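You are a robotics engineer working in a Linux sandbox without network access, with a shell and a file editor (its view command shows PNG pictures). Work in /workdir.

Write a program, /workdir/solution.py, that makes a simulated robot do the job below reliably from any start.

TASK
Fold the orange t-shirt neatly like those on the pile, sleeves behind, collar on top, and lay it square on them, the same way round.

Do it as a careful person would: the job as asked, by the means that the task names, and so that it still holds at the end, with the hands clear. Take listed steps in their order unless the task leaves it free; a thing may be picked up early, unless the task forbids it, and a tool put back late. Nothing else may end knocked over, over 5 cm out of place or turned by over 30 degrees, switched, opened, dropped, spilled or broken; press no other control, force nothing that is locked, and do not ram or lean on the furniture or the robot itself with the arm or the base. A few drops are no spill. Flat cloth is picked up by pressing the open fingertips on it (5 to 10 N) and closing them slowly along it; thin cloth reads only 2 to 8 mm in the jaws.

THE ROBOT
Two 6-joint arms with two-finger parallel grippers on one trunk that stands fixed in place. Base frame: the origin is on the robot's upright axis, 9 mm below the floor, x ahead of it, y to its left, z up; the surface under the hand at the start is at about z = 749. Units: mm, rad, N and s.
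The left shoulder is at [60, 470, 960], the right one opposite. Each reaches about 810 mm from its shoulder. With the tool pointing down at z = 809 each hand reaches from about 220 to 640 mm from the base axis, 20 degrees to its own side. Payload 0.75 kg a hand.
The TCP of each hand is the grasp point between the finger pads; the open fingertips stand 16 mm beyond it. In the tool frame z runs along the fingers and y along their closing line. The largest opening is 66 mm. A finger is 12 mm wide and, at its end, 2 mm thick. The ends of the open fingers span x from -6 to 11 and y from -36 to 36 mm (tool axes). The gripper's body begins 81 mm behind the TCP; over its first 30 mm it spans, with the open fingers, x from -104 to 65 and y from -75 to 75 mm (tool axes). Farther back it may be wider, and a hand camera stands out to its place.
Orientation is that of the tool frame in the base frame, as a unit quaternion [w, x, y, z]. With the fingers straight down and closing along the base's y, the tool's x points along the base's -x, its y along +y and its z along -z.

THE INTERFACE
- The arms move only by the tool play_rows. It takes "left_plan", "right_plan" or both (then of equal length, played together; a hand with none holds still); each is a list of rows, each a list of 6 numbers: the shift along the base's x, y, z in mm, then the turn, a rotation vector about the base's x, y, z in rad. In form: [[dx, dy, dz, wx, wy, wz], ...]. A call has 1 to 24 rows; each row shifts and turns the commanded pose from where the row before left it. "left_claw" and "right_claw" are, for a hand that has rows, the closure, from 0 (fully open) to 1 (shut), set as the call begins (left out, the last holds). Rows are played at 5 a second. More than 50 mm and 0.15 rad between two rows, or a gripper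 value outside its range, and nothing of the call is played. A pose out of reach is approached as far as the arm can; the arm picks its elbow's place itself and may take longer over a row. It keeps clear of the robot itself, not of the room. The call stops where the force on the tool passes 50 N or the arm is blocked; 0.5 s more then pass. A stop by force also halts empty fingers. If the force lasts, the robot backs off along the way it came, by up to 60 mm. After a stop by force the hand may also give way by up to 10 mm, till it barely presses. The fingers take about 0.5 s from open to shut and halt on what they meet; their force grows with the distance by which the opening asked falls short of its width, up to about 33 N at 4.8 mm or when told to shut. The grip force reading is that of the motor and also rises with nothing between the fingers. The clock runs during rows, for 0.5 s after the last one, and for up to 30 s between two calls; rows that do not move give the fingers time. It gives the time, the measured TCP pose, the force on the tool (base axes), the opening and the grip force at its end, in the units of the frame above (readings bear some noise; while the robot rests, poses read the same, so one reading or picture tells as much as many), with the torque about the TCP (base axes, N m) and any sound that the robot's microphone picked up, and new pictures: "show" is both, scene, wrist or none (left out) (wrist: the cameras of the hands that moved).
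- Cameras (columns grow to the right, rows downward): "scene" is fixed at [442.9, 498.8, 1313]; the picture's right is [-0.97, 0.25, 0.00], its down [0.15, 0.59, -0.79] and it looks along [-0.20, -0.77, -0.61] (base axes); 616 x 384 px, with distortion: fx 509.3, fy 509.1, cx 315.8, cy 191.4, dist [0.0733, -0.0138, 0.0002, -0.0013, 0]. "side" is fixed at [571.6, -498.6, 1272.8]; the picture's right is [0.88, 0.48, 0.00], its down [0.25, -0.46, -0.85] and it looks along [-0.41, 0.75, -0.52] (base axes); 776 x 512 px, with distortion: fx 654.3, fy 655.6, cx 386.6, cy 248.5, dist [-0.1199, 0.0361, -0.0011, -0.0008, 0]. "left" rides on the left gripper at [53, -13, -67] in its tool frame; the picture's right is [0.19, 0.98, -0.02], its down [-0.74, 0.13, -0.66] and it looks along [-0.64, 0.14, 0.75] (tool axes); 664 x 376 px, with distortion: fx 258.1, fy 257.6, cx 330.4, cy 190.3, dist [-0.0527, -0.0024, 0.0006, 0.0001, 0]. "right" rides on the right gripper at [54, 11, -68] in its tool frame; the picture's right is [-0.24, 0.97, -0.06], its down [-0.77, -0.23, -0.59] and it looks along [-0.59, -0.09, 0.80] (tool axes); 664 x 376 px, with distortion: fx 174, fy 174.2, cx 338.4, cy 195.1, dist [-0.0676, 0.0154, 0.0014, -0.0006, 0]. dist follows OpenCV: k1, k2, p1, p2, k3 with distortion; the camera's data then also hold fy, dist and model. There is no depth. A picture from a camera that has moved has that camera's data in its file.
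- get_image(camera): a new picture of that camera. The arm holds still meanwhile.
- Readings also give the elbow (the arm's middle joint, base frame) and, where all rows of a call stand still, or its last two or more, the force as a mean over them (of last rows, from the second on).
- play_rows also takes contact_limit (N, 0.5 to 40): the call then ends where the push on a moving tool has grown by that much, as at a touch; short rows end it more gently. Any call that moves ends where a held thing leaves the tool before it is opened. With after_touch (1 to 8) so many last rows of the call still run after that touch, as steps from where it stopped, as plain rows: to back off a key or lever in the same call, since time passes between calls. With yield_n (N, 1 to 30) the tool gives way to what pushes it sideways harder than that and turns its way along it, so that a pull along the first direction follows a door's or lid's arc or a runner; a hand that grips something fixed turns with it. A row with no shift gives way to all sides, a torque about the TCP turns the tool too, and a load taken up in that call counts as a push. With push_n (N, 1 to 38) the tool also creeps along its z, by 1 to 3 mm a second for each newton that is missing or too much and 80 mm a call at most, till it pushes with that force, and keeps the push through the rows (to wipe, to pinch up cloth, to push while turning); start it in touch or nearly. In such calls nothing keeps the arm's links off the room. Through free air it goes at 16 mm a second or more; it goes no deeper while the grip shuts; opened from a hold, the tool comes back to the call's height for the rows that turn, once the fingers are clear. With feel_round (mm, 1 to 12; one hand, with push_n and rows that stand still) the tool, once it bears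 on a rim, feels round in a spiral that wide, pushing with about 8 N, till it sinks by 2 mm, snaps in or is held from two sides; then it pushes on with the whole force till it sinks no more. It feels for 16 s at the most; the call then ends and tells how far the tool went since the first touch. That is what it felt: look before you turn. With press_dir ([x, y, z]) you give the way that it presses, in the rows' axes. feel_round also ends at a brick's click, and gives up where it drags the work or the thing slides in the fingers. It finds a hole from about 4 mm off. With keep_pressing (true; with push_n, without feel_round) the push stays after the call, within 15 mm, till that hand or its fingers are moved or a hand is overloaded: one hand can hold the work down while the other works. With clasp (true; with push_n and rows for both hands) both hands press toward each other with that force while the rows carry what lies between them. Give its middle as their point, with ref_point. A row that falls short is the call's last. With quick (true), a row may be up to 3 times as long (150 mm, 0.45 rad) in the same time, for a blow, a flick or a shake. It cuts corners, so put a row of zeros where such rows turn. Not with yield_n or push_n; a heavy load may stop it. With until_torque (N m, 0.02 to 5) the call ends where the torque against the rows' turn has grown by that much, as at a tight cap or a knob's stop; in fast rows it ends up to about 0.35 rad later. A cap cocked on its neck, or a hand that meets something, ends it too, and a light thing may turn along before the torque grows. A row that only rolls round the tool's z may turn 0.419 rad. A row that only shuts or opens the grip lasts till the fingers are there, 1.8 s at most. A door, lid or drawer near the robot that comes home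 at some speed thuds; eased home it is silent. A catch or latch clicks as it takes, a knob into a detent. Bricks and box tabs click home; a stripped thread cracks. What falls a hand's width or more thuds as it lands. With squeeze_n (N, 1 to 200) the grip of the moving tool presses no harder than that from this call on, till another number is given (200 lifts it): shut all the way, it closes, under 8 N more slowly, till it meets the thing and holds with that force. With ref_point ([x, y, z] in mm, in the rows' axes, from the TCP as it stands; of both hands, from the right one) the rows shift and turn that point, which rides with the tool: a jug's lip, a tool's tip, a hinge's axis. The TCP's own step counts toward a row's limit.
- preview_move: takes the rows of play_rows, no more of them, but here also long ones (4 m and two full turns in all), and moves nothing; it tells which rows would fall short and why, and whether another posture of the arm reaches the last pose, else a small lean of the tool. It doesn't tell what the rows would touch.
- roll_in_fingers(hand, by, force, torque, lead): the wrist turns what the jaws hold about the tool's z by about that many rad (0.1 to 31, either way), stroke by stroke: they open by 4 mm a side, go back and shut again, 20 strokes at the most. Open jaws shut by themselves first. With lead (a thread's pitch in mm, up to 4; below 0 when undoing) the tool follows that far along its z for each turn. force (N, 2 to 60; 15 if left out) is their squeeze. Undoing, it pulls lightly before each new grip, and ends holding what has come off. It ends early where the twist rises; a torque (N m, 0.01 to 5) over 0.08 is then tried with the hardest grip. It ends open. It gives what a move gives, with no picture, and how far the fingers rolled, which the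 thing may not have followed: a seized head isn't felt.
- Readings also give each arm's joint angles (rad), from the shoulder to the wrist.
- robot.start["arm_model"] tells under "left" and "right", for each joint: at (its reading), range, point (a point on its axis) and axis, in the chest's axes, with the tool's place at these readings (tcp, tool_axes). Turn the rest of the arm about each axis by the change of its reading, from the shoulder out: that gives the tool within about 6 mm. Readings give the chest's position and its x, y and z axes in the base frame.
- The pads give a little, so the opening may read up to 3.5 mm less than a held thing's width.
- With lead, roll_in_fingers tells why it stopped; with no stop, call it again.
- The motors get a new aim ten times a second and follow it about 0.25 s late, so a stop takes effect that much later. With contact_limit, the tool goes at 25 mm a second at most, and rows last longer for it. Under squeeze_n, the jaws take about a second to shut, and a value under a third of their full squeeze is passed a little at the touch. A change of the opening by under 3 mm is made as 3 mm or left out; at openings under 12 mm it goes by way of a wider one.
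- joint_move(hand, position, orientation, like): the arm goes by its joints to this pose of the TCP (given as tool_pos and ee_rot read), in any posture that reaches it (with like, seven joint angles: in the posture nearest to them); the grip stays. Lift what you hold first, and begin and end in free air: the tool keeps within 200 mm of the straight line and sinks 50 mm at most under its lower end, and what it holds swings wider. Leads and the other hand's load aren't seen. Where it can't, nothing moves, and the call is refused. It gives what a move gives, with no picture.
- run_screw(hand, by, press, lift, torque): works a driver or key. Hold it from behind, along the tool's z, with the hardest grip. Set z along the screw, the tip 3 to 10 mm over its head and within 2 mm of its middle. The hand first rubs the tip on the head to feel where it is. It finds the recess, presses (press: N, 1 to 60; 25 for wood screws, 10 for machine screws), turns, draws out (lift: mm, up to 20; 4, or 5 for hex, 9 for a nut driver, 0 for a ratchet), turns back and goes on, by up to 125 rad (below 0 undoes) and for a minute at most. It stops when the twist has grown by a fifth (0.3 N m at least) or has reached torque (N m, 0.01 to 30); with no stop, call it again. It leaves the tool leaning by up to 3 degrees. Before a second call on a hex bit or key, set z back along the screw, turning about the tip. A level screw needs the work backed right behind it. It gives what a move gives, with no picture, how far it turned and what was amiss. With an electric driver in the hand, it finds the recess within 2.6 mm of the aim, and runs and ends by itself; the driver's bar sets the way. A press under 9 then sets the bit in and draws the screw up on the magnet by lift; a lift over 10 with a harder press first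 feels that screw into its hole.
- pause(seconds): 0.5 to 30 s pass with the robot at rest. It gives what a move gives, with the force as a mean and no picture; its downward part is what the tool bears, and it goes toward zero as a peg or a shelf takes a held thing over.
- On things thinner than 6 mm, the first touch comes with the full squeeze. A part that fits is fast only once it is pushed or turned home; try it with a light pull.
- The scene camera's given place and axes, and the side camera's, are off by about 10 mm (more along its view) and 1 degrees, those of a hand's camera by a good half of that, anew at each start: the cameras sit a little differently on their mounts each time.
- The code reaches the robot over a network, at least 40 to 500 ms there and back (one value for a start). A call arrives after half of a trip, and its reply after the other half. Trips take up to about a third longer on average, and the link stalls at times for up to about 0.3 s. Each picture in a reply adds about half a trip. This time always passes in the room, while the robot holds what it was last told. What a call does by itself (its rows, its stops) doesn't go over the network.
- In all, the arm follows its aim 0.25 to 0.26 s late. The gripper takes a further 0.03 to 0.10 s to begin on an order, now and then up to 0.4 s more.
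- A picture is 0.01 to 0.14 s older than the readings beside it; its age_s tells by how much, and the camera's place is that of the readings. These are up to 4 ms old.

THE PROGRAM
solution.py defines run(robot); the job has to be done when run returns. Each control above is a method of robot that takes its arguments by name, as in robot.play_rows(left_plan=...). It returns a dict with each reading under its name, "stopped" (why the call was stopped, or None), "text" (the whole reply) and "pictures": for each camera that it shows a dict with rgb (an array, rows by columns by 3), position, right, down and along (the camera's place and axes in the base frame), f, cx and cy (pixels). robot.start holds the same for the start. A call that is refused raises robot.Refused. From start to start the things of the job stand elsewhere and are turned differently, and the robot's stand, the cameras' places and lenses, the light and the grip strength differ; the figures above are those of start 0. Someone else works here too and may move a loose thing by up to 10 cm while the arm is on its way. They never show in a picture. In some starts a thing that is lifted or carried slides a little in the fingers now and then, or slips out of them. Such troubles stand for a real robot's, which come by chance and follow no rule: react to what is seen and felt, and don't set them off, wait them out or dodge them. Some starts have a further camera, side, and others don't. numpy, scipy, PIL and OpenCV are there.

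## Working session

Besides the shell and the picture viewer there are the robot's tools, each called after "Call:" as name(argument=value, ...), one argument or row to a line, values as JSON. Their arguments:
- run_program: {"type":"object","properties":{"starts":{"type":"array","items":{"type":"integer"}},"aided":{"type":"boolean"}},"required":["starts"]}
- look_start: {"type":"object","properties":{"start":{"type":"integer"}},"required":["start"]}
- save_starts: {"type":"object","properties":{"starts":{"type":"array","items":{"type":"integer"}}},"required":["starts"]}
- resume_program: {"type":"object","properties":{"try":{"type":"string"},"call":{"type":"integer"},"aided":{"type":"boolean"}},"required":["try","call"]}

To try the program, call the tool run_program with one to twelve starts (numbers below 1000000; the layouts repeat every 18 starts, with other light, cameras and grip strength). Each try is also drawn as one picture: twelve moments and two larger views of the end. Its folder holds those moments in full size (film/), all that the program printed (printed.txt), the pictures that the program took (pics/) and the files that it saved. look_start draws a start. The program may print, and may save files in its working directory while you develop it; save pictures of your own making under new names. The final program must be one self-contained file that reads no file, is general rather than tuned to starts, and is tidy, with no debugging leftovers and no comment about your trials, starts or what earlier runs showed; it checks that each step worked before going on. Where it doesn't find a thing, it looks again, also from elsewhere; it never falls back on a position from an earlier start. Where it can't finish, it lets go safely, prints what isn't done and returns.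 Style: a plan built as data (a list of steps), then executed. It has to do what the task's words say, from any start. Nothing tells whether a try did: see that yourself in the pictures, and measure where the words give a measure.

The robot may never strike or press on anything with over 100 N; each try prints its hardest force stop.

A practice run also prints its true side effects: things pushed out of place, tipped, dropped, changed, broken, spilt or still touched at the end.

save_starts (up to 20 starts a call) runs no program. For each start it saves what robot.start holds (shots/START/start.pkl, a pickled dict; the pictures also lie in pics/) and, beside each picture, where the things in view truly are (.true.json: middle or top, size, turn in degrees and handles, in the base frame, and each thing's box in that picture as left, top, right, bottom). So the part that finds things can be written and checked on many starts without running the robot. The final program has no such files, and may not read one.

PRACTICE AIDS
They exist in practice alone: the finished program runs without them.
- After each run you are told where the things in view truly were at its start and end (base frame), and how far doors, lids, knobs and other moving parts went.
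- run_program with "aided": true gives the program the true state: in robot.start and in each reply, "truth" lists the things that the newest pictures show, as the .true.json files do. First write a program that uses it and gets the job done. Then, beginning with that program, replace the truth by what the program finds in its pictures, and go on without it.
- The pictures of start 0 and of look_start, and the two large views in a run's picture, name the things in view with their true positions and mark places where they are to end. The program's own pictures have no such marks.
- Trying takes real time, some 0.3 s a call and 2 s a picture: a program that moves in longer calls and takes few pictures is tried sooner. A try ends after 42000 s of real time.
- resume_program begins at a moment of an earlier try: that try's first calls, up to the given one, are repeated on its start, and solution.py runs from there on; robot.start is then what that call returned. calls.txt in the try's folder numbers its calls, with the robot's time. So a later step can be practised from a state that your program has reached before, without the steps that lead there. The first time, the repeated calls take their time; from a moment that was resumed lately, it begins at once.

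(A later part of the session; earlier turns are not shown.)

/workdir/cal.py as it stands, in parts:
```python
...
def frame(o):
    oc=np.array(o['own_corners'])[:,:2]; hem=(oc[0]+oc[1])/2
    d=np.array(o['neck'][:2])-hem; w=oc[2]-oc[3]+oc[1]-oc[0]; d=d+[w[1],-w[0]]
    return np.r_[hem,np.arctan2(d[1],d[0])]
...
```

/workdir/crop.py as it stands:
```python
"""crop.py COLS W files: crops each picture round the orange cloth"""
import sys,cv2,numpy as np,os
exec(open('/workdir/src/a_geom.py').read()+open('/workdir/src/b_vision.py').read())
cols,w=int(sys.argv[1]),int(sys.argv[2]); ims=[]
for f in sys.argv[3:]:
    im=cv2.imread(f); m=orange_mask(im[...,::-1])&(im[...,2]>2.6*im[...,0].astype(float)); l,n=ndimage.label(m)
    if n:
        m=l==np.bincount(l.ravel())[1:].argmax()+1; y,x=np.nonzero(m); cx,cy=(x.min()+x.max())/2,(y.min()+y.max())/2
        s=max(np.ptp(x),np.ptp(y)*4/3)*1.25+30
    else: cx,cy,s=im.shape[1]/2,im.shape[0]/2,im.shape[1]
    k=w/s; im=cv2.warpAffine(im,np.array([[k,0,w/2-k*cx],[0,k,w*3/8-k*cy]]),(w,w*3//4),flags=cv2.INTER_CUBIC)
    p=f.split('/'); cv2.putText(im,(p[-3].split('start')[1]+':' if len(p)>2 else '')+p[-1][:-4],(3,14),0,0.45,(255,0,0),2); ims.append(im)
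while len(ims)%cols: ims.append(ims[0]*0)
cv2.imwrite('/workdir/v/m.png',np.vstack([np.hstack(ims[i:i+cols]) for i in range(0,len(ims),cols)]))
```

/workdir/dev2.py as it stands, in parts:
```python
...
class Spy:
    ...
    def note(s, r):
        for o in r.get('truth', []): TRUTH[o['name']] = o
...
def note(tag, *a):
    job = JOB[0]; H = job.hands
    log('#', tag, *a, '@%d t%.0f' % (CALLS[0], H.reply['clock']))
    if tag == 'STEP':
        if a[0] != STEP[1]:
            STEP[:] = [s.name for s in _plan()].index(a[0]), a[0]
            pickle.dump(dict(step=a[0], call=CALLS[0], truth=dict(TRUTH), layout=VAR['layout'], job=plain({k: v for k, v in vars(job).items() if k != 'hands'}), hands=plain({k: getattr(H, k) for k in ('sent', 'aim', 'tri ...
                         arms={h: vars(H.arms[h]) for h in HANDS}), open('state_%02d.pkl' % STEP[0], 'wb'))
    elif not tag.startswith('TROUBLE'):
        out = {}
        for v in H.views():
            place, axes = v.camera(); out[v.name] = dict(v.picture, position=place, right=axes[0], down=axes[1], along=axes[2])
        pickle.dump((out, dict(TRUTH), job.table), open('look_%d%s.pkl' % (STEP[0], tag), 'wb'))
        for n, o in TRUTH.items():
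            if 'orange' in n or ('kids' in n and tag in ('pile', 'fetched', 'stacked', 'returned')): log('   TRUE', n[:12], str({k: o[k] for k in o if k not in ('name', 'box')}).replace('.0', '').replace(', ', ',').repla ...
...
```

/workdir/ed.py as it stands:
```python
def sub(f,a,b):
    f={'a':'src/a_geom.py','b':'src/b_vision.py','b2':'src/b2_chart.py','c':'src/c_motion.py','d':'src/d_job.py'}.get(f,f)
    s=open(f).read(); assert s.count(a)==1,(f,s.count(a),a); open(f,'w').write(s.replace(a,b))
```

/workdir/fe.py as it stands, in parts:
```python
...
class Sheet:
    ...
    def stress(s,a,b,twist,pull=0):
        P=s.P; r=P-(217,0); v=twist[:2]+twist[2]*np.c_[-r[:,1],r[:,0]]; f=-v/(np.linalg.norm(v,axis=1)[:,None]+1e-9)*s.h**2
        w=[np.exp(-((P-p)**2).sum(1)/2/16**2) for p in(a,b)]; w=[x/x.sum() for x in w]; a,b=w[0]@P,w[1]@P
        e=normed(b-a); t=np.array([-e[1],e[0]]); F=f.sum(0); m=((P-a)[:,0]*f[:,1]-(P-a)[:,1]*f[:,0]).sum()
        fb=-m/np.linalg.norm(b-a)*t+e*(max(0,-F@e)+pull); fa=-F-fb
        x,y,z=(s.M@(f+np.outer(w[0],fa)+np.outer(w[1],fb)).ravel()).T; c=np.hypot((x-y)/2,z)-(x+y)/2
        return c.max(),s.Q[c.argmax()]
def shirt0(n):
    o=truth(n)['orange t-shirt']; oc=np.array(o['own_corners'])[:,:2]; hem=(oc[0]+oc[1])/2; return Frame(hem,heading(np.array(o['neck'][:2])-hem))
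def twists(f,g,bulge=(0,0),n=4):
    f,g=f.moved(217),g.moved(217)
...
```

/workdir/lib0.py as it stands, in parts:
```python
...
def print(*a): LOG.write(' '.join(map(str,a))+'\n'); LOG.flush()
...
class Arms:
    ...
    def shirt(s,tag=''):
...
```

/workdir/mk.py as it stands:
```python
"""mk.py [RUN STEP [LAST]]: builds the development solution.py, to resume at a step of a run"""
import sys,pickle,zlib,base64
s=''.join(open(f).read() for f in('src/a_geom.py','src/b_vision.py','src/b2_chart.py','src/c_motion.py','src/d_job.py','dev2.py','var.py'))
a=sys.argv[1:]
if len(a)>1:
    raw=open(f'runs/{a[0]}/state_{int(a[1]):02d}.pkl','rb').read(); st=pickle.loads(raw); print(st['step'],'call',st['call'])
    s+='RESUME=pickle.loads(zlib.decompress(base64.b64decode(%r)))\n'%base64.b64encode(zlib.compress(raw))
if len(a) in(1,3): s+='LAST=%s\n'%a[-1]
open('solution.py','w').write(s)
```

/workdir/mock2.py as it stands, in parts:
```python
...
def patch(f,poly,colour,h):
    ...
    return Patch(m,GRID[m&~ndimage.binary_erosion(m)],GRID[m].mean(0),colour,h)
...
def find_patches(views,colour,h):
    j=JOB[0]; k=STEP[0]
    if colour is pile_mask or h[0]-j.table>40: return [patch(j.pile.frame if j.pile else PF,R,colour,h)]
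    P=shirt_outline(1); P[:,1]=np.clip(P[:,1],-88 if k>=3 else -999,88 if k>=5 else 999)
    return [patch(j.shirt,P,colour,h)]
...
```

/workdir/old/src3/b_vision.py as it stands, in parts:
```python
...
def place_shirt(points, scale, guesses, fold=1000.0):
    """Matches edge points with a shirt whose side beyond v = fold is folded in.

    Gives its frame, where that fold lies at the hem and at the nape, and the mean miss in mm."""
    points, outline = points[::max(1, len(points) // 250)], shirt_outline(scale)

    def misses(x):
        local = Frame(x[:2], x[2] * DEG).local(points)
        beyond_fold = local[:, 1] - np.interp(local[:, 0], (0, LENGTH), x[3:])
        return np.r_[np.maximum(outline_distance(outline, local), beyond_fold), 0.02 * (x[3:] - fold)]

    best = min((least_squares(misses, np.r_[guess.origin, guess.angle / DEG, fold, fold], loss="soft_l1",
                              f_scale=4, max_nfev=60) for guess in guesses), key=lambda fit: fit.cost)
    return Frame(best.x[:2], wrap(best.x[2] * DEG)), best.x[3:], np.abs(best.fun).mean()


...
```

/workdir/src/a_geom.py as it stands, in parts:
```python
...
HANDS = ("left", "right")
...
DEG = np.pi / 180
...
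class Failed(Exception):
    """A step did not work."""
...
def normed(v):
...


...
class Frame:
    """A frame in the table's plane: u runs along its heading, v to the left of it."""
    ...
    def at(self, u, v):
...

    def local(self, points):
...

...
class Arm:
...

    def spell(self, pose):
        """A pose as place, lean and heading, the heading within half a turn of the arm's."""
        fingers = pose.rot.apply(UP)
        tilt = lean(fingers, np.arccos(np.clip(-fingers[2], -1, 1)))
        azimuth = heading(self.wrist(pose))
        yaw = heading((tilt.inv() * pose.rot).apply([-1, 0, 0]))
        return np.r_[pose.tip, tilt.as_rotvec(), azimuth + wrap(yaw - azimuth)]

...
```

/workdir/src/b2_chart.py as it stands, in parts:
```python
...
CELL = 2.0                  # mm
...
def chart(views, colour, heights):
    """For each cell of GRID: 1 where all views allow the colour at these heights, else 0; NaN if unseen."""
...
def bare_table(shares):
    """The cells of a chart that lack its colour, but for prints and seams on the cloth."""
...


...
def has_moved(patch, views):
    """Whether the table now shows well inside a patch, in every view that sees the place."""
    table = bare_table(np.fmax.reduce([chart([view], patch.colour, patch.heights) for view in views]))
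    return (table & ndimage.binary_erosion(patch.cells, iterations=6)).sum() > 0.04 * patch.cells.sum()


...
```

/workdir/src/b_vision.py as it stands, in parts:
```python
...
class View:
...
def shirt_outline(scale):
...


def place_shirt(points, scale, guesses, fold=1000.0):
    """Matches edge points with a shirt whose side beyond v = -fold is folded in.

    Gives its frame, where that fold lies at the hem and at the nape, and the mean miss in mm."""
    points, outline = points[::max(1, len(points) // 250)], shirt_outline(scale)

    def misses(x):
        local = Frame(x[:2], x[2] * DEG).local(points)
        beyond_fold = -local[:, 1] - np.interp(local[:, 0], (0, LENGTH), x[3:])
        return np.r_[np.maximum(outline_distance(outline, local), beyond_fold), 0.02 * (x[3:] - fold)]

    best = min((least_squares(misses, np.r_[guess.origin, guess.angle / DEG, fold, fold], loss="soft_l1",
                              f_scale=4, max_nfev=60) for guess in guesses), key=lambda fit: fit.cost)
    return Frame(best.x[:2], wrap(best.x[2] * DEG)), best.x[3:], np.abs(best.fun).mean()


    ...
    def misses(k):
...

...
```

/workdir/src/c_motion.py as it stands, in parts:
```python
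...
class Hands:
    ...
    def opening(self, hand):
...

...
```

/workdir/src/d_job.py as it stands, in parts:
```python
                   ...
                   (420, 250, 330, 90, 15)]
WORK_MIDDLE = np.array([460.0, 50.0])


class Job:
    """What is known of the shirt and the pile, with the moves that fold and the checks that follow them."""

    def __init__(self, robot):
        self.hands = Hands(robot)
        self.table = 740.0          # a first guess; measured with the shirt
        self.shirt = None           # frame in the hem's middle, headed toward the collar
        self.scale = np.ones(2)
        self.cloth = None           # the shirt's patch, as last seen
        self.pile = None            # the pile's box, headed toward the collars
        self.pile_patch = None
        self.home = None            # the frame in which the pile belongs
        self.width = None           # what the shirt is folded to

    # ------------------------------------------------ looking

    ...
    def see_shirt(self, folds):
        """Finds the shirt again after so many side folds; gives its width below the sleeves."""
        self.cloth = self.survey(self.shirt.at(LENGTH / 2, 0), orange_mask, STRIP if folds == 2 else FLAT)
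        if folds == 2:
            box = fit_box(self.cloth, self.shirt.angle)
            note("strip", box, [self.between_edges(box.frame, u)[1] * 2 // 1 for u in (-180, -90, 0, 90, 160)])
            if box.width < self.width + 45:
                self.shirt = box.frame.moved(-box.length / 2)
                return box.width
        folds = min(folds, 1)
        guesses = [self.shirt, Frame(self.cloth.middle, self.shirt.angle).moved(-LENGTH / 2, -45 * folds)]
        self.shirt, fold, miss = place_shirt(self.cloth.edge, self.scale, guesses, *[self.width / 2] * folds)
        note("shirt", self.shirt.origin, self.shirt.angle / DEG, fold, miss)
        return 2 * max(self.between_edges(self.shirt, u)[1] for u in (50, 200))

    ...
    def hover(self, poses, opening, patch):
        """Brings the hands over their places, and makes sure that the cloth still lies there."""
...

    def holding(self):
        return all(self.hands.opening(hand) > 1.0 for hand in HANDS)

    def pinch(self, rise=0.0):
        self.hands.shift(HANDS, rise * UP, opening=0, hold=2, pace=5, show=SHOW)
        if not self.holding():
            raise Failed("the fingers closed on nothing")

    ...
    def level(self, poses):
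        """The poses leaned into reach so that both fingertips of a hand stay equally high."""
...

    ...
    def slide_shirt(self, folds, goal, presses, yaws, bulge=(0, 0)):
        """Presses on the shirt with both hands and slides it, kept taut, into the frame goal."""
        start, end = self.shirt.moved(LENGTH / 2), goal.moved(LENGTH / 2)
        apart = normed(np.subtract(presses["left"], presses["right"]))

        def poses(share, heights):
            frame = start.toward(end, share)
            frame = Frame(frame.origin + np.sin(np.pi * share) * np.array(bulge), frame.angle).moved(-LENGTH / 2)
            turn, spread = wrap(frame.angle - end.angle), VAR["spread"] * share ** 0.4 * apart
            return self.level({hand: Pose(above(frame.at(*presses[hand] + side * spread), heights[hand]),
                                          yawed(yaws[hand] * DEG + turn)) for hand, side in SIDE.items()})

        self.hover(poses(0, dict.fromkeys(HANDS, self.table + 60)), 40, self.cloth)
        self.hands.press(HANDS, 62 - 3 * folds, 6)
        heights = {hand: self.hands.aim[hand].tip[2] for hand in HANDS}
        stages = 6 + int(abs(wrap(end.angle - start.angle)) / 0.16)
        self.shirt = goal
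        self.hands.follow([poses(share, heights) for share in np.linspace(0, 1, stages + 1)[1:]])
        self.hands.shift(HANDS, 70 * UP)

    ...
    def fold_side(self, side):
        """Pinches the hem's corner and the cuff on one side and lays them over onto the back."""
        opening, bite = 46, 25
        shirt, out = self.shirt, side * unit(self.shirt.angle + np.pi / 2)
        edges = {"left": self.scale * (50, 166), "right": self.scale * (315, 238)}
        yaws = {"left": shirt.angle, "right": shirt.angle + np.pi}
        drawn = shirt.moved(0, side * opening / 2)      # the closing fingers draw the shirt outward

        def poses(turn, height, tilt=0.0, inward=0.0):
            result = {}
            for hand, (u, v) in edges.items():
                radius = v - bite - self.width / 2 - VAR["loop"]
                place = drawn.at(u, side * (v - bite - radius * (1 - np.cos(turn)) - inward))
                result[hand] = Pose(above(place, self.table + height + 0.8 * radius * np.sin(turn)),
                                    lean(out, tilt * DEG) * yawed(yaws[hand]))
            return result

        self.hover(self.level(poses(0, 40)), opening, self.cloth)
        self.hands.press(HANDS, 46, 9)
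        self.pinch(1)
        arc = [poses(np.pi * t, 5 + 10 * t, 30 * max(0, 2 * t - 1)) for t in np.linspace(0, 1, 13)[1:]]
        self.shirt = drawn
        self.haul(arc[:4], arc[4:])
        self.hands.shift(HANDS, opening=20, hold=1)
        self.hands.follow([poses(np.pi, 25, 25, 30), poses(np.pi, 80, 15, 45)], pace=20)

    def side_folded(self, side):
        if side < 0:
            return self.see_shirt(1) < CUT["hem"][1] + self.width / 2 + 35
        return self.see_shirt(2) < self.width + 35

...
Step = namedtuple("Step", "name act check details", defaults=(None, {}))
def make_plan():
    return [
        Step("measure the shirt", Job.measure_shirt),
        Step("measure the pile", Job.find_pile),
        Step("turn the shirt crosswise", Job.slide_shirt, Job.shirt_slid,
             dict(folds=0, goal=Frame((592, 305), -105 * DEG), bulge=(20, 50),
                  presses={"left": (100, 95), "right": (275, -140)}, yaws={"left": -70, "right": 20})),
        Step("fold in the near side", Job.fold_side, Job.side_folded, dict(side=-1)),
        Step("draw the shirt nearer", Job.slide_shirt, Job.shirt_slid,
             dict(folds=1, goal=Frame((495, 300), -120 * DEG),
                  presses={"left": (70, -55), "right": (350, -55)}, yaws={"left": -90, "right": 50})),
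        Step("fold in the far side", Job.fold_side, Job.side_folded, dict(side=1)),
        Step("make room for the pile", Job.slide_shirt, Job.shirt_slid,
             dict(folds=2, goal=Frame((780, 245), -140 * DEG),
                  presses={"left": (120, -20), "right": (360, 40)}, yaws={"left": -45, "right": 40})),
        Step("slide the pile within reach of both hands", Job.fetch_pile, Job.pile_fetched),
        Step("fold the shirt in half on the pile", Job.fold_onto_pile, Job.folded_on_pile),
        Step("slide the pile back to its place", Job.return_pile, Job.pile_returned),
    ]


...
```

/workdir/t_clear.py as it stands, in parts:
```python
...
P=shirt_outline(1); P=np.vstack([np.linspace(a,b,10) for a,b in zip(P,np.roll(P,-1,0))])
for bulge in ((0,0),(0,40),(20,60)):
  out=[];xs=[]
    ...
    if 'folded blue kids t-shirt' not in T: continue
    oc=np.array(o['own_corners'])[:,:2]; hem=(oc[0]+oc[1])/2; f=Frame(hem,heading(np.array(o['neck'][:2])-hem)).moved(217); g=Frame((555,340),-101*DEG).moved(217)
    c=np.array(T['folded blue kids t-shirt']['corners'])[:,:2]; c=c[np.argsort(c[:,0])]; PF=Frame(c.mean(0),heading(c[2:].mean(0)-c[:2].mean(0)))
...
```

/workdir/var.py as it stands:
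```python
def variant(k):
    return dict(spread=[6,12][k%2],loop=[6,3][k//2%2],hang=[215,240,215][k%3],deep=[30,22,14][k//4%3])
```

View /workdir/v/m.png

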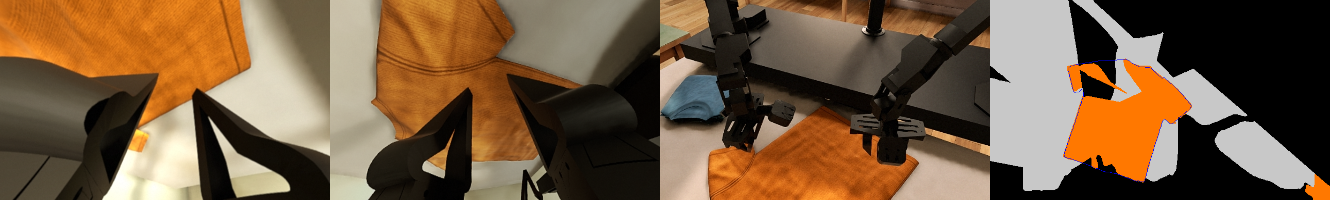

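Call:
run_program(
  starts=[1,5,6,7],
  aided=true,
)

```text
start 1: the program ran to its end; ended at 162 s after 111 calls; force stops 0; side effects: none; picture: runs/023_start1/film.png
truly, at the start (base frame, mm): orange t-shirt middle [454.0, 50.0, 741.0], its own corners (two of the hem, then the upper outer ends) [[183.0, -40.0, 740.0], [282.0, 278.0, 741.0], [639.0, 256.0, 741.0], [488.0, -225.0, 741.0]], the middle of its top edge [647.0, -11.0, 740.0], 100% lying open; folded blue kids t-shirt middle [322.0, -393.0, 769.0]; folded teal kids t-shirt middle [314.0, -390.0, 748.0]
truly, at the end (base frame, mm): orange t-shirt middle [420.0, 55.0, 741.0], its own corners (two of the hem, then the upper outer ends) [[154.0, -41.0, 740.0], [248.0, 277.0, 741.0], [593.0, 267.0, 741.0], [458.0, -216.0, 740.0]], the middle of its top edge [614.0, 0.0, 740.0], 100% lying open; folded blue kids t-shirt middle [322.0, -393.0, 769.0]; folded teal kids t-shirt middle [314.0, -390.0, 748.0]
The orange shirt lies folded on the pile.

start 5: the program ran to its end; ended at 146 s after 122 calls; force stops 0; side effects: none; picture: runs/023_start5/film.png
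truly, at the start (base frame, mm): orange t-shirt middle [462.0, 50.0, 746.0], its own corners (two of the hem, then the upper outer ends) [[243.0, -133.0, 745.0], [219.0, 199.0, 746.0], [558.0, 310.0, 746.0], [595.0, -193.0, 746.0]], the middle of its top edge [664.0, 65.0, 745.0], 100% lying open; folded blue kids t-shirt middle [351.0, -357.0, 774.0]; folded teal kids t-shirt middle [344.0, -352.0, 753.0]
truly, at the end (base frame, mm): orange t-shirt middle [436.0, 44.0, 746.0], its own corners (two of the hem, then the upper outer ends) [[242.0, -151.0, 745.0], [194.0, 167.0, 756.0], [509.0, 307.0, 745.0], [569.0, -184.0, 745.0]], the middle of its top edge [633.0, 72.0, 745.0], 100% lying open; folded blue kids t-shirt middle [351.0, -357.0, 774.0]; folded teal kids t-shirt middle [344.0, -352.0, 753.0]
The orange shirt lies folded on the pile.

start 6: the program ran to its end; ended at 146 s after 115 calls; force stops 0; side effects: none; picture: runs/023_start6/film.png
truly, at the start (base frame, mm): orange t-shirt middle [437.0, 25.0, 751.0], its own corners (two of the hem, then the upper outer ends) [[194.0, -126.0, 750.0], [216.0, 206.0, 751.0], [567.0, 269.0, 751.0], [534.0, -234.0, 751.0]], the middle of its top edge [639.0, 12.0, 750.0], 100% lying open; folded blue kids t-shirt middle [414.0, -426.0, 779.0]; folded teal kids t-shirt middle [406.0, -428.0, 758.0]
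truly, at the end (base frame, mm): orange t-shirt middle [403.0, 50.0, 751.0], its own corners (two of the hem, then the upper outer ends) [[160.0, -93.0, 750.0], [195.0, 238.0, 753.0], [538.0, 289.0, 752.0], [488.0, -211.0, 751.0]], the middle of its top edge [603.0, 30.0, 750.0], 100% lying open; folded blue kids t-shirt middle [414.0, -426.0, 779.0]; folded teal kids t-shirt middle [406.0, -428.0, 758.0]
truly, parts that move: socket switch turns from -7 (shut) to 7 (open) degrees: -7 at the start, -7 to -7 on the way, -7 at the end; second socket switch turns from -7 (shut) to 7 (open) degrees: 7 at the start, 7 to 7 on the way, 7 at the end
The orange shirt lies folded on the pile.

start 7: the program ran to its end; ended at 150 s after 120 calls; force stops 0; side effects: none; picture: runs/023_start7/film.png
truly, at the start (base frame, mm): orange t-shirt middle [428.0, 58.0, 741.0], its own corners (two of the hem, then the upper outer ends) [[202.0, -117.0, 741.0], [190.0, 216.0, 741.0], [533.0, 314.0, 742.0], [551.0, -190.0, 742.0]], the middle of its top edge [630.0, 65.0, 741.0], 100% lying open; folded blue kids t-shirt middle [352.0, -408.0, 769.0]; folded teal kids t-shirt middle [345.0, -404.0, 749.0]
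truly, at the end (base frame, mm): orange t-shirt middle [390.0, 79.0, 742.0], its own corners (two of the hem, then the upper outer ends) [[161.0, -83.0, 743.0], [169.0, 249.0, 741.0], [502.0, 328.0, 742.0], [497.0, -174.0, 743.0]], the middle of its top edge [591.0, 76.0, 741.0], 100% lying open; folded teal kids t-shirt middle [345.0, -404.0, 749.0]; folded blue kids t-shirt middle [352.0, -408.0, 769.0]
truly, parts that move: socket switch turns from -7 (shut) to 7 (open) degrees: -7 at the start, -7 to -7 on the way, -7 at the end; second socket switch turns from -7 (shut) to 7 (open) degrees: 7 at the start, 7 to 7 on the way, 7 at the end
The orange shirt lies folded on the pile.
```

```bash
cd /workdir; ./sm 023 '# P|TROUB' | sed 's/P //g'
```

```text
1 l0:2.7,19|r0:0.0,15|l3:2.0,20|r3:2.0,22|l6:0.0,-0|r6:0.0,8|l9:0.0,0|r9:0.0,-0|l-2:2.4,14|r-2:2.0,14|l4:2.4,16|r4:2.0,20|l8:1.4,10|r8:0.0,6|l13:0.0,0|r13:0.0,-0
5 l0:1.6,22|r0:1.7,12|l3:1.9,19|r3:2.2,10|l6:0.0,0|r6:0.0,8|l9:0.0,-0|r9:0.0,-0|l-2:1.4,15|r-2:2.2,14|l4:2.0,20|r4:2.2,19|l8:0.0,0|r8:1.1,27|l13:0.0,0|r13:0.0,-0
6 l0:2.3,23|r0:1.9,11|l3:2.3,22|r3:2.3,19|l6:0.0,7|r6:0.0,-0|l9:0.0,0|r9:0.0,-0|l-2:1.9,24|r-2:2.3,21|l4:2.3,15|r4:2.3,18|l8:1.1,4|r8:0.0,1|l13:0.0,0|r13:0.0,-0
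7 l0:2.1,24|r0:1.9,13|l3:1.9,24|r3:1.9,23|l6:1.3,10|r6:0.0,0|l9:0.0,0|r9:0.0,-0|l-2:1.9,15|r-2:2.2,20|l4:2.1,15|r4:1.9,18|l8:2.2,13|r8:0.0,-0|l13:0.0,0|r13:0.0,-0
```

```bash
cd /workdir && python - <<'E'
from ed import sub
sub('b','whose side beyond v = -fold','whose side beyond v = fold'); sub('b','beyond_fold = -local[:, 1] -','beyond_fold = local[:, 1] -')
sub('d','-45 * folds','45 * folds')
sub('b2','''    """Whether the table now shows well inside a patch, in every view that sees the place."""
    table = bare_table(np.fmax.reduce([chart([view], patch.colour, patch.heights) for view in views]))
    return (table & ndimage.binary_erosion(patch.cells, iterations=6)).sum() > 0.04 * patch.cells.sum()''','''    """Whether the table now shows well inside a patch, and its cloth well outside."""
    shares, away = chart(views, patch.colour, patch.heights), ndimage.distance_transform_edt(~patch.cells) * CELL
    bared = bare_table(shares) & ndimage.binary_erosion(patch.cells, iterations=6)
    covered = (shares > 0.5) & (away > 12) & (away < 100)
    note("moved?", bared.sum() / patch.cells.sum() * 100, covered.sum() / patch.cells.sum() * 100)
    return min(bared.sum(), covered.sum()) > 0.015 * patch.cells.sum()''')
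sub('dev2.py',"elif not tag.startswith('TROUBLE'):","elif not tag.startswith(('TROUBLE', 'moved')):")
sub('d','''        apart = normed(np.subtract(presses["left"], presses["right"]))
''','''        for frame in (goal, self.shirt):
            presses = {hand: frame.local(self.hands.arms[hand].nearest_on_table(frame.at(*press)))
                       for hand, press in presses.items()}
        apart = normed(presses["left"] - presses["right"])
''')
sub('a','''    def spell(self, pose):''','''    def nearest_on_table(self, place):
        """The place nearest to this one at which the fingers can press on the table."""
        way = np.maximum(place, (270, -np.inf)) - self.shoulder[:2]         # the robot's stand is in the way
        return self.shoulder[:2] + min(1, 685 / np.linalg.norm(way)) * way

    def spell(self, pose):''')
sub('d','opening, bite = 46, 25','opening, bite = 36, 23')
sub('d','''{"left": self.scale * (50, 166), "right": self.scale * (315, 238)}
        yaws = {"left": shirt.angle, "right": shirt.angle + np.pi}''','''{"left": self.scale * (315, 238), "right": self.scale * (45, 166)}
        yaws = {"left": shirt.angle - np.pi, "right": shirt.angle}''')
sub('d','''        self.hover(self.level(poses(0, 40)), opening, self.cloth)
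''','''        self.hover(self.level({hand: poses(0, 40, -PINCH_TILTS[self.misses[hand] % 3])[hand] for hand in HANDS}),
                   opening, self.cloth)
''')
sub('d','''        if not self.holding():
            raise Failed("the fingers closed on nothing")''','''        for hand in self.empty_hands():
            self.misses[hand] += 1
        if self.empty_hands():
            raise Failed("the fingers closed on nothing")
        self.misses = dict.fromkeys(HANDS, 0)''')
sub('d','''    def holding(self):
        return all(self.hands.opening(hand) > 1.0 for hand in HANDS)''','''    def empty_hands(self):
        return [hand for hand in HANDS if self.hands.opening(hand) < 0.7]''')
sub('d','if not self.holding():','if self.empty_hands():')
sub('d','''        self.width = None           # what the shirt is folded to
''','''        self.width = None           # what the shirt is folded to
        self.misses = dict.fromkeys(HANDS, 0)       # pinches in a row that came up empty
''')
sub('d','WORK_MIDDLE = np.array([460.0, 50.0])\n','''WORK_MIDDLE = np.array([460.0, 50.0])

# Leans (deg), tried in turn, that set one fingertip on the table while the other stands on the cloth.
PINCH_TILTS = (2.5, 5.5, -0.5)
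''')
sub('d','poses(np.pi, 25, 25, 30)','poses(np.pi, 25, 22, 30)')
sub('d','        if side < 0:\n            return self.see_shirt(1)','        if side > 0:\n            return self.see_shirt(1)')
s=open('src/d_job.py').read(); a=s.index('        Step("turn the shirt crosswise"'); b=s.index('        Step("slide the pile within')
open('src/d_job.py','w').write(s[:a]+'''        Step("turn the shirt crosswise", Job.slide_shirt, Job.shirt_slid,
             dict(folds=0, goal=Frame((520, -130), 91 * DEG), bulge=(10, 25),
                  presses={"left": (365, 115), "right": (70, -85)}, yaws={"left": 50, "right": 50})),
        Step("fold in the near side", Job.fold_side, Job.side_folded, dict(side=1)),
        Step("draw the shirt nearer", Job.slide_shirt, Job.shirt_slid,
             dict(folds=1, goal=Frame((325, -130), 90 * DEG),
                  presses={"left": (360, 45), "right": (60, 45)}, yaws={"left": -40, "right": 55})),
        Step("fold in the far side", Job.fold_side, Job.side_folded, dict(side=-1)),
        Step("turn the collar toward the robot", Job.slide_shirt, Job.shirt_slid,
             dict(folds=2, goal=Frame((675, -25), 162 * DEG),
                  presses={"left": (370, 0), "right": (105, 20)}, yaws={"left": 15, "right": 55})),
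        Step("make room for the pile", Job.slide_shirt, Job.shirt_slid,
             dict(folds=2, goal=Frame((780, 245), -139 * DEG),
                  presses={"left": (115, -15), "right": (370, 25)}, yaws={"left": -5, "right": 60})),
'''+s[b:])
sub('mock2.py','np.clip(P[:,1],-88 if k>=3 else -999,88 if k>=5 else 999)','np.clip(P[:,1],-88 if k>=5 else -999,88 if k>=3 else 999)')
open('var.py','w').write('''def variant(k):
    k=[0,1,3,4,6,7,9,15].index(k) if k in [0,1,3,4,6,7,9,15] else k
    return dict(spread=[8,14][k%2],loop=[8,4][k//2%2],hang=[215,240,215][k%3],deep=[22,30,14,22][k//2%4])
''')
from fe import *
S=Sheet(shirt_outline(1)); g=Frame((520,-130),91*DEG)
for a,b in(((330,130),(75,-80)),((365,115),(80,-85)),((380,60),(80,-50))):
  for bu in((0,0),(10,25)): print(a,b,bu,[[round(max(S.stress(a,b,t,p)[0] for t in twists(shirt0(n),g,bu))) for n in(0,3,4,8,16)] for p in(0,60000)])
E
python mk.py; for n in 15 16; do python mock2.py $n | grep -v VAR | cut -c1-90 | uniq -w 14 | grep -B1 RISK; done;  sed -i 's/g=Frame((555,340),-101\*DEG)/g=Frame((520,-130),91*DEG)/; s/((0,0),(0,40),(20,60))/((0,0),(10,25))/' t_clear.py; python t_clear.py
```

```text
(330, 130) (75, -80) (0, 0) [[435, 433, 446, 359, 437], [366, 364, 377, 293, 368]]
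(330, 130) (75, -80) (10, 25) [[418, 433, 444, 354, 389], [349, 364, 375, 288, 322]]
(365, 115) (80, -85) (0, 0) [[392, 384, 405, 310, 363], [278, 269, 288, 204, 253]]
(365, 115) (80, -85) (10, 25) [[377, 387, 391, 303, 322], [262, 272, 276, 196, 215]]
(380, 60) (80, -50) (0, 0) [[302, 302, 307, 244, 223], [197, 197, 199, 171, 227]]
(380, 60) (80, -50) (10, 25) [[272, 275, 284, 241, 224], [214, 187, 189, 171, 242]]
# STEP turn the shirt crosswise @2 t5
   RISK right [371.  44. 748.] [-40.  67. 113.] True 13.1
# STEP fold in the near side @8 t21
   RISK right [445. -86. 791.] [  9.  82. -51.] True 4.5
   RISK left [524. 185. 790.] [-11.  83.  63.] True 14.0
   RISK right [459. -86. 775.] [ 14.  78. -54.] True 14.6
   RISK left [528. 185. 765.] [-12.  79.  64.] True 19.7
   RISK right [460. -86. 765.] [ 16.  77. -55.] True 19.0
   RISK left [558. 186. 775.] [-9. 74. 63.] True 19.3
   RISK right [490. -85. 775.] [ 11.  72. -55.] True 18.8
--
# STEP fold the shirt in half on the pile @50 t101
   RISK right [530. -78. 788.] [  14.   64. -154.] True 10.8
# STEP fold in the near side @8 t20
   RISK right [446. -86. 782.] [ 12.  82. -53.] True 7.6
   RISK left [516. 185. 789.] [-11.  85.  62.] True 12.2
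   RISK right [451. -86. 774.] [ 14.  80. -54.] True 12.9
   RISK left [520. 185. 765.] [-13.  81.  63.] True 17.9
   RISK right [452. -86. 765.] [ 16.  78. -55.] True 17.3
   RISK left [550. 186. 775.] [-9. 76. 63.] True 17.7
   RISK right [482. -86. 775.] [ 12.  74. -55.] True 17.2
--
# STEP fold the shirt in half on the pile @50 t100
   RISK right [530. -78. 788.] [  14.   64. -154.] True 10.8
(0, 0) [110, 61, 40, 13, 73, 52, 71, 90, 91, 22, 80, 13, 137, 29, 14, 118, 106] [172, 183, 176, 186, 169, 196, 183, 172, 224, 199, 193, 212, 211, 222, 231, 198, 190]
(10, 25) [120, 80, 60, 27, 91, 76, 90, 108, 112, 46, 80, 33, 137, 51, 20, 118, 106] [178, 183, 181, 193, 176, 204, 191, 179, 232, 208, 201, 219, 215, 231, 239, 205, 190]
```

```bash
cd /workdir && python - <<'E'
from ed import sub
sub('d','''Frame((520, -130), 91 * DEG), bulge=(10, 25),
                  presses={"left": (365, 115), "right": (70, -85)}, yaws={"left": 50, "right": 50}''','''Frame((518, -122), 91 * DEG), bulge=(10, 30),
                  presses={"left": (385, 65), "right": (65, -50)}, yaws={"left": 50, "right": 75}''')
E
python mk.py; for n in 14 15; do python mock2.py $n | grep -v VAR | cut -c1-90 | sed -n '/crosswise/,/near side/p' | grep RISK; done
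```

```text
Traceback (most recent call last):
  File "/workdir/mock2.py", line 8, in <module>
    c=np.array(T['folded blue kids t-shirt']['corners'])[:,:2]; c=c[np.argsort(c[:,0])]; PF=Frame(c.mean(0),heading(c[2:].mean(0)-c[:2].mean(0)))
               ~^^^^^^^^^^^^^^^^^^^^^^^^^^^^
KeyError: 'folded blue kids t-shirt'
```

Call:
run_program(
  starts=[0,1,3,4,6,7,9,15],
  aided=true,
)

```text
start 0: the program ran to its end; ended at 86 s after 45 calls; force stops 0; side effects: none; picture: runs/024_start0/film.png
truly, at the start (base frame, mm): orange t-shirt middle [426.0, 54.0, 751.0], its own corners (two of the hem, then the upper outer ends) [[197.0, -117.0, 751.0], [191.0, 216.0, 751.0], [535.0, 309.0, 752.0], [545.0, -196.0, 752.0]], the middle of its top edge [628.0, 58.0, 751.0], 100% lying open; folded blue kids t-shirt middle [365.0, -447.0, 779.0]; folded teal kids t-shirt middle [362.0, -439.0, 759.0]
truly, at the end (base frame, mm): orange t-shirt middle [482.0, 112.0, 751.0], its own corners (two of the hem, then the upper outer ends) [[614.0, -137.0, 751.0], [293.0, -89.0, 751.0], [263.0, 249.0, 752.0], [744.0, 198.0, 751.0]], the middle of its top edge [501.0, 307.0, 751.0], 100% lying open; folded blue kids t-shirt middle [365.0, -447.0, 779.0]; folded teal kids t-shirt middle [362.0, -439.0, 759.0]
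Could not fold in the near side: the fingers closed on nothing.
Not done: fold in the near side; draw the shirt nearer; fold in the far side; turn the collar toward the robot; make room for the pile; slide the pile within reach of both hands; fold the shirt in half on the pile; slide the pile back to its place.

start 1: the program ran to its end; ended at 104 s after 46 calls; force stops 0; side effects: none; picture: runs/024_start1/film.png
truly, at the start (base frame, mm): orange t-shirt middle [454.0, 50.0, 741.0], its own corners (two of the hem, then the upper outer ends) [[183.0, -40.0, 740.0], [282.0, 278.0, 741.0], [639.0, 256.0, 741.0], [488.0, -225.0, 741.0]], the middle of its top edge [647.0, -11.0, 740.0], 100% lying open; folded blue kids t-shirt middle [322.0, -393.0, 769.0]; folded teal kids t-shirt middle [314.0, -390.0, 748.0]
truly, at the end (base frame, mm): orange t-shirt middle [482.0, 109.0, 741.0], its own corners (two of the hem, then the upper outer ends) [[625.0, -137.0, 740.0], [297.0, -98.0, 743.0], [255.0, 237.0, 745.0], [740.0, 199.0, 742.0]], the middle of its top edge [499.0, 308.0, 740.0], 100% lying open; folded blue kids t-shirt middle [322.0, -393.0, 769.0]; folded teal kids t-shirt middle [314.0, -390.0, 748.0]
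Could not fold in the near side: the fingers found no surface to press on.
Not done: fold in the near side; draw the shirt nearer; fold in the far side; turn the collar toward the robot; make room for the pile; slide the pile within reach of both hands; fold the shirt in half on the pile; slide the pile back to its place.

start 3: the program ran to its end; ended at 108 s after 48 calls; force stops 0; side effects: none; picture: runs/024_start3/film.png
truly, at the start (base frame, mm): orange t-shirt middle [443.0, 148.0, 750.0], its own corners (two of the hem, then the upper outer ends) [[209.0, -16.0, 749.0], [213.0, 317.0, 750.0], [560.0, 399.0, 750.0], [554.0, -106.0, 750.0]], the middle of its top edge [645.0, 145.0, 749.0], 100% lying open; folded blue kids t-shirt middle [487.0, -297.0, 778.0]; folded teal kids t-shirt middle [479.0, -294.0, 757.0]
truly, at the end (base frame, mm): orange t-shirt middle [443.0, 148.0, 750.0], its own corners (two of the hem, then the upper outer ends) [[209.0, -16.0, 749.0], [213.0, 317.0, 750.0], [560.0, 399.0, 750.0], [554.0, -106.0, 750.0]], the middle of its top edge [645.0, 145.0, 749.0], 100% lying open; folded blue kids t-shirt middle [487.0, -297.0, 778.0]; folded teal kids t-shirt middle [479.0, -294.0, 757.0]
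Could not turn the shirt crosswise: the fingers found no surface to press on.
Not done: turn the shirt crosswise; fold in the near side; draw the shirt nearer; fold in the far side; turn the collar toward the robot; make room for the pile; slide the pile within reach of both hands; fold the shirt in half on the pile; slide the pile back to its place.

start 4: the program ran to its end; ended at 79 s after 48 calls; force stops 0; side effects: none; picture: runs/024_start4/film.png
truly, at the start (base frame, mm): orange t-shirt middle [419.0, 124.0, 732.0], its own corners (two of the hem, then the upper outer ends) [[185.0, -38.0, 732.0], [190.0, 295.0, 732.0], [538.0, 375.0, 733.0], [530.0, -130.0, 733.0]], the middle of its top edge [622.0, 121.0, 732.0], 100% lying open; folded blue kids t-shirt middle [522.0, -335.0, 760.0]; folded teal kids t-shirt middle [515.0, -329.0, 740.0]
truly, at the end (base frame, mm): orange t-shirt middle [419.0, 124.0, 732.0], its own corners (two of the hem, then the upper outer ends) [[185.0, -38.0, 732.0], [190.0, 295.0, 732.0], [538.0, 375.0, 733.0], [530.0, -130.0, 733.0]], the middle of its top edge [622.0, 121.0, 732.0], 100% lying open; folded blue kids t-shirt middle [522.0, -335.0, 760.0]; folded teal kids t-shirt middle [515.0, -329.0, 740.0]
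truly, parts that move: socket switch turns from -7 (shut) to 7 (open) degrees: -7 at the start, -7 to -7 on the way, -7 at the end; second socket switch turns from -7 (shut) to 7 (open) degrees: 7 at the start, 7 to 7 on the way, 7 at the end
Could not turn the shirt crosswise: the fingers found no surface to press on.
Not done: turn the shirt crosswise; fold in the near side; draw the shirt nearer; fold in the far side; turn the collar toward the robot; make room for the pile; slide the pile within reach of both hands; fold the shirt in half on the pile; slide the pile back to its place.

start 6: the program ran to its end; ended at 174 s after 75 calls; force stops 0; side effects: none; picture: runs/024_start6/film.png
truly, at the start (base frame, mm): orange t-shirt middle [437.0, 25.0, 751.0], its own corners (two of the hem, then the upper outer ends) [[194.0, -126.0, 750.0], [216.0, 206.0, 751.0], [567.0, 269.0, 751.0], [534.0, -234.0, 751.0]], the middle of its top edge [639.0, 12.0, 750.0], 100% lying open; folded blue kids t-shirt middle [414.0, -426.0, 779.0]; folded teal kids t-shirt middle [406.0, -428.0, 758.0]
truly, at the end (base frame, mm): orange t-shirt middle [417.0, -419.0, 791.0], its own corners (two of the hem, then the upper outer ends) [[448.0, -288.0, 790.0], [522.0, -336.0, 792.0], [466.0, -458.0, 784.0], [369.0, -420.0, 784.0]], the middle of its top edge [473.0, -349.0, 795.0], 30% lying open; folded blue kids t-shirt middle [398.0, -422.0, 774.0]; folded teal kids t-shirt middle [378.0, -418.0, 757.0]
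truly, parts that move: socket switch turns from -7 (shut) to 7 (open) degrees: -7 at the start, -7 to -7 on the way, -7 at the end; second socket switch turns from -7 (shut) to 7 (open) degrees: 7 at the start, 7 to 7 on the way, 7 at the end
The orange shirt lies folded on the pile.

start 7: the program ran to its end; ended at 186 s after 79 calls; force stops 0; side effects: none; picture: runs/024_start7/film.png
truly, at the start (base frame, mm): orange t-shirt middle [428.0, 58.0, 741.0], its own corners (two of the hem, then the upper outer ends) [[202.0, -117.0, 741.0], [190.0, 216.0, 741.0], [533.0, 314.0, 742.0], [551.0, -190.0, 742.0]], the middle of its top edge [630.0, 65.0, 741.0], 100% lying open; folded blue kids t-shirt middle [352.0, -408.0, 769.0]; folded teal kids t-shirt middle [345.0, -404.0, 749.0]
truly, at the end (base frame, mm): orange t-shirt middle [369.0, -400.0, 784.0], its own corners (two of the hem, then the upper outer ends) [[485.0, -326.0, 780.0], [499.0, -417.0, 787.0], [385.0, -453.0, 777.0], [347.0, -365.0, 775.0]], the middle of its top edge [453.0, -377.0, 787.0], 32% lying open; folded blue kids t-shirt middle [360.0, -398.0, 765.0]; folded teal kids t-shirt middle [354.0, -388.0, 748.0]
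truly, parts that move: socket switch turns from -7 (shut) to 7 (open) degrees: -7 at the start, -7 to -7 on the way, -7 at the end; second socket switch turns from -7 (shut) to 7 (open) degrees: 7 at the start, 7 to 7 on the way, 7 at the end
The orange shirt lies folded on the pile.

start 9: the program ran to its end; ended at 179 s after 74 calls; force stops 0; side effects: kid pile was pushed out of place; picture: runs/024_start9/film.png
truly, at the start (base frame, mm): orange t-shirt middle [458.0, 109.0, 745.0], its own corners (two of the hem, then the upper outer ends) [[212.0, -35.0, 745.0], [243.0, 297.0, 745.0], [596.0, 349.0, 746.0], [548.0, -153.0, 746.0]], the middle of its top edge [660.0, 90.0, 745.0], 100% lying open; folded blue kids t-shirt middle [544.0, -319.0, 773.0]; folded teal kids t-shirt middle [540.0, -311.0, 753.0]
truly, at the end (base frame, mm): orange t-shirt middle [616.0, 97.0, 750.0], its own corners (two of the hem, then the upper outer ends) [[782.0, 252.0, 758.0], [817.0, 191.0, 757.0], [497.0, 75.0, 754.0], [565.0, 2.0, 760.0]], the middle of its top edge [446.0, -13.0, 745.0], 54% lying open; folded blue kids t-shirt middle [380.0, -177.0, 772.0]; folded teal kids t-shirt middle [379.0, -175.0, 753.0]
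truly, parts that move: socket switch turns from -7 (shut) to 7 (open) degrees: -7 at the start, -7 to -7 on the way, -7 at the end
Could not slide the pile within reach of both hands: it doesn't look right afterwards.
Not done: slide the pile within reach of both hands; fold the shirt in half on the pile; slide the pile back to its place.

start 15: the program ran to its end; ended at 164 s after 71 calls; force stops 0; side effects: kid pile was pushed out of place; picture: runs/024_start15/film.png
truly, at the start (base frame, mm): orange t-shirt middle [513.0, 161.0, 743.0], its own corners (two of the hem, then the upper outer ends) [[299.0, -28.0, 742.0], [265.0, 303.0, 743.0], [600.0, 424.0, 743.0], [653.0, -78.0, 743.0]], the middle of its top edge [714.0, 182.0, 742.0], 100% lying open; folded blue kids t-shirt middle [615.0, -296.0, 771.0]; folded teal kids t-shirt middle [606.0, -295.0, 750.0]
truly, at the end (base frame, mm): orange t-shirt middle [611.0, 92.0, 747.0], its own corners (two of the hem, then the upper outer ends) [[776.0, 251.0, 758.0], [815.0, 175.0, 764.0], [503.0, 56.0, 753.0], [561.0, 30.0, 764.0]], the middle of its top edge [444.0, -19.0, 742.0], 55% lying open; folded blue kids t-shirt middle [369.0, -176.0, 770.0]; folded teal kids t-shirt middle [364.0, -176.0, 750.0]
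Could not slide the pile within reach of both hands: it doesn't look right afterwards.
Not done: slide the pile within reach of both hands; fold the shirt in half on the pile; slide the pile back to its place.
```

```bash
cd /workdir; ./sm 024 'shirt|TROUBLE|strip|fetched|hem|stacked|returned' | sed 's/TROUBLE //g; s/\[1000 1000\] //g; s/the fingers //g; s/np.float64//g; s/ @[0-9]*//g; s/Box//g; s/[()]//g' | cut -c1-900
```

```text
0 shirt [497 -116 ] 86 7.5|closed on nothing|shirt [480 -116] 85 [147 253] 5.5|check|closed on nothing|shirt [464 -114] 83 [813 82] 5.7|check|closed on nothing|shirt [452 -124] 83 [135 257] 6.1|check
1 shirt [496 -116] 86 5.7|closed on nothing|shirt [478 -121] 85 [143 257] 5.3|check|closed on nothing|shirt [460 -124] 84 [152 259] 5.0|check|short row 3: the arm would meet the robot's body; short by 9.0 mm|short row 1: the arm would meet the robot's body; short by 5.0 mm|short row 1: the arm would meet the robot's body; short by 6.0 mm|short row 1: the arm would meet the robot's body; short by 5.0 mm|short row 1: the arm would meet the robot's body; short by 6.0 mm|short row 1: the arm would meet the robot's body; short by 6.0 mm|short row 1: the arm would meet the robot's body; short by 6.0 mm|found no surface to press on|shirt [461 -122] 84 [485 159 ] 5.2|check
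3 short row 1: the arm would meet the robot's body; short by 12 mm|found no surface to press on|shirt [198 147] 0.1 1.7|check|short row 1: the arm would meet the robot's body; short by 17 mm|found no surface to press on|shirt [198 145] 0.4 2.4|check|short row 1: the arm would meet the robot's body; short by 8.0 mm|found no surface to press on|shirt [198 145] 0.3 2.4|check
4 short row 12: the arm would meet the robot's body; short by 17 mm|short row 1: the arm would meet the robot's body; short by 15 mm|found no surface to press on|shirt [179 131] -1.4 2.1|check|short row 15: the arm would meet the robot's body; short by 5.0 mm|short row 1: the arm would meet the robot's body; short by 14 mm|found no surface to press on|shirt [179 131] -0.8 1.9|check|short row 15: the arm would meet the robot's body; short by 6.0 mm|short row 1: the arm would meet the robot's body; short by 15 mm|found no surface to press on|shirt [179 127] -0.8 2.0|check
6 shirt [505 -115] 88 5.1|shirt [474 -115] 87 [81 80] 3.4|shirt [338 -128] 90 [84 95] 3.2|strip 358,86 91° 423x180 [175, 179, 181, 182, 185]|strip 467,47 160° 421x175 [170, 173, 176, 177, 179]|strip 619,99 -141° 416x169 [165, 168, 169, 172, 181]|fetched 342,-131 39° 211x171 [-7.7 -10] 1.7|hem 24|stacked 379,-107 39° 162x210 [43 -5.7] 0.1|returned 428,-404 54° 173x199 [30 -2.9] -2.3
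7 shirt [502 -116] 87 5.9|shirt [474 -116] 86 [86 95] 3.9|shirt [333 -132] 90 [97 101] 3.4|the cloth was moved|strip 369,86 88° 425x264 [258, 258, 257, 331, 312]|shirt [330 -132] 90 [91 98] 3.1|check|strip 348,84 89° 421x188 [187, 186, 187, 189, 195]|strip 472,50 160° 420x180 [179, 178, 179, 183, 188]|strip 618,94 -143° 418x179 [183, 182, 175, 177, 183]|fetched 338,-122 32° 213x172 [-2.4 -9.7] -3.4|hem 15|stacked 367,-103 33° 187x218 [35 0.7] 0.6|returned 390,-393 17° 187x216 [44 2.8] 6.6
9 shirt [487 -116] 85 6.6|shirt [453 -113] 83 [82 87] 3.3|shirt [344 -133] 90 [91 88] 3.2|strip 357,79 91° 418x174 [184, 177, 176, 169, 170]|strip 471,39 158° 421x164 [158, 163, 164, 167, 167]|strip 620,95 -144° 412x169 [175, 173, 167, 165, 167]|fetched 378,-181 16° 202x174 [-9.5 -80] -19|check|fetched 378,-181 16° 202x174 [-9.9 -80] -19|check|fetched 378,-181 16° 202x174 [-9.3 -80] -19|check
15 shirt [489 -119] 85 9.1|shirt [467 -121] 85 [86 89] 5.1|shirt [331 -134] 89 [87 99] 4.8|strip 350,83 89° 412x188 [181, 187, 187, 191, 194]|strip 474,46 160° 418x180 [177, 177, 177, 183, 190]|strip 618,95 -143° 412x177 [183, 178, 168, 174, 186]|fetched 366,-177 34° 206x173 [-12 -70] -1.4|check|fetched 366,-177 34° 206x173 [-13 -70] -1.5|check|fetched 366,-178 34° 206x174 [-13 -71] -1.7|check
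```

```bash
cd /workdir && python crop.py 5 280 $(ls runs/024_start6/pics/*scene.png | tail -12 | sed -n '1,4p;6,8p;12p') $(ls runs/024_start6/pics/*right.png | tail -3 | sed -n '1p;3p') $(ls runs/024_start7/pics/*scene.png | tail -12| sed -n '1,4p;6,8p;12p') $(ls runs/024_start7/pics/*right.png | tail -3 | sed -n '1p;3p'); for k in 6 7; do sed -n '/# fetched/,$p' runs/024_start$k/log.txt | grep -E '^#|TRUE' | grep -v STEP | sed -E '/orange/s/,corners: .*top_z/ top/; s/ +/ /g; s/TRUE|folded|centre: |corners: //g' | cut -c1-190; done
```

```text
# fetched Box(342,-131 39.8° 211x171) [ -7.7 -10.3] 1.7 @56 t132
  orange t-shi {[612,96,755] top: 776,own_[[768,260,765],[807,206,766],[504,68,762],[551,-11,770]],lies_open: 0.55,neck: [454,-28,750]}
   blue {[351,-126,778],[[313,-252,781],[479,-143,785],[358,-3,785],[220,-149,782]],top_z: 790}
   teal {[342,-130,758],[[300,-257,761],[470,-148,749],[355,-4,766],[209,-151,762]],top_z: 769}
# moved? 0.0 1.9 @57 t137
# hem 24.2 @64 t149
  orange t-shi {[337,-134,897] top: 1068,own_[[438,6,776],[490,-50,776],[348,-168,925],[296,-100,915]],lies_open: 0.35,neck: [264,-206,1037]}
# stacked Box(379,-107 39.9° 162x210) [43.7 -5.7] 0.1 @70 t162
  orange t-shi {[363,-118,801] top: 827,own_[[429,-3,786],[485,-64,792],[396,-163,796],[319,-109,797]],lies_open: 0.3,neck: [435,-60,795]}
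   blue {[350,-127,777],[[314,-252,781],[480,-142,782],[356,-4,768],[220,-149,782]],top_z: 789}
   teal {[342,-130,758],[[300,-257,761],[470,-148,765],[355,-4,766],[209,-151,762]],top_z: 768}
# moved? 0.2 6.4 @71 t165
# returned Box(428,-404 54.3° 173x199) [30.4 -2.9] -2.3 @75 t174
  orange t-shi {[417,-419,791] top: 820,own_[[448,-288,790],[522,-336,792],[466,-458,784],[369,-420,784]],lies_open: 0.3,neck: [473,-349,796]}
   blue {[398,-422,774],[[393,-549,775],[522,-407,765],[374,-304,769],[279,-476,778]],top_z: 790}
   teal {[378,-418,757],[[369,-548,759],[495,-362,762],[394,-290,764],[257,-469,755]],top_z: 769}
# fetched Box(338,-122 32.7° 213x172) [-2.4 -9.7] -3.4 @61 t144
  orange t-shi {[612,91,746] top: 769,own_[[781,252,757],[814,183,752],[503,53,752],[549,3,766]],lies_open: 0.57,neck: [444,-18,741]}
   blue {[347,-121,769],[[294,-242,772],[470,-152,776],[371,3,776],[214,-128,773]],top_z: 781}
   teal {[339,-122,749],[[280,-242,752],[462,-157,740],[369,2,757],[205,-124,753]],top_z: 760}
# moved? 0.0 2.1 @62 t149
# hem 15.3 @68 t160
  orange t-shi {[319,-130,872] top: 1024,own_[[455,4,761],[495,-71,772],[334,-180,904],[283,-96,890]],lies_open: 0.4,neck: [219,-189,1006]}
# stacked Box(367,-103 33.3° 187x218) [35.2 0.7] 0.6 @74 t173
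  orange t-shi {[354,-110,791] top: 816,own_[[440,-5,774],[481,-84,789],[382,-151,790],[322,-88,791]],lies_open: 0.31,neck: [428,-54,788]}
   blue {[345,-121,768],[[294,-242,772],[471,-151,772],[365,2,759],[213,-128,766]],top_z: 780}
   teal {[339,-122,749],[[280,-242,752],[463,-157,756],[369,2,757],[205,-124,753]],top_z: 759}
# moved? 1.3 3.3 @75 t176
# returned Box(390,-393 17.4° 187x216) [44.1 2.8] 6.6 @79 t185
  orange t-shi {[369,-400,784] top: 812,own_[[485,-326,780],[499,-417,787],[385,-453,777],[347,-365,775]],lies_open: 0.32,neck: [453,-377,787]}
   blue {[360,-398,765],[[275,-495,768],[470,-464,767],[416,-288,760],[234,-362,767]],top_z: 780}
   teal {[354,-388,748],[[262,-482,750],[461,-455,753],[448,-299,755],[227,-347,753]],top_z: 759}
```

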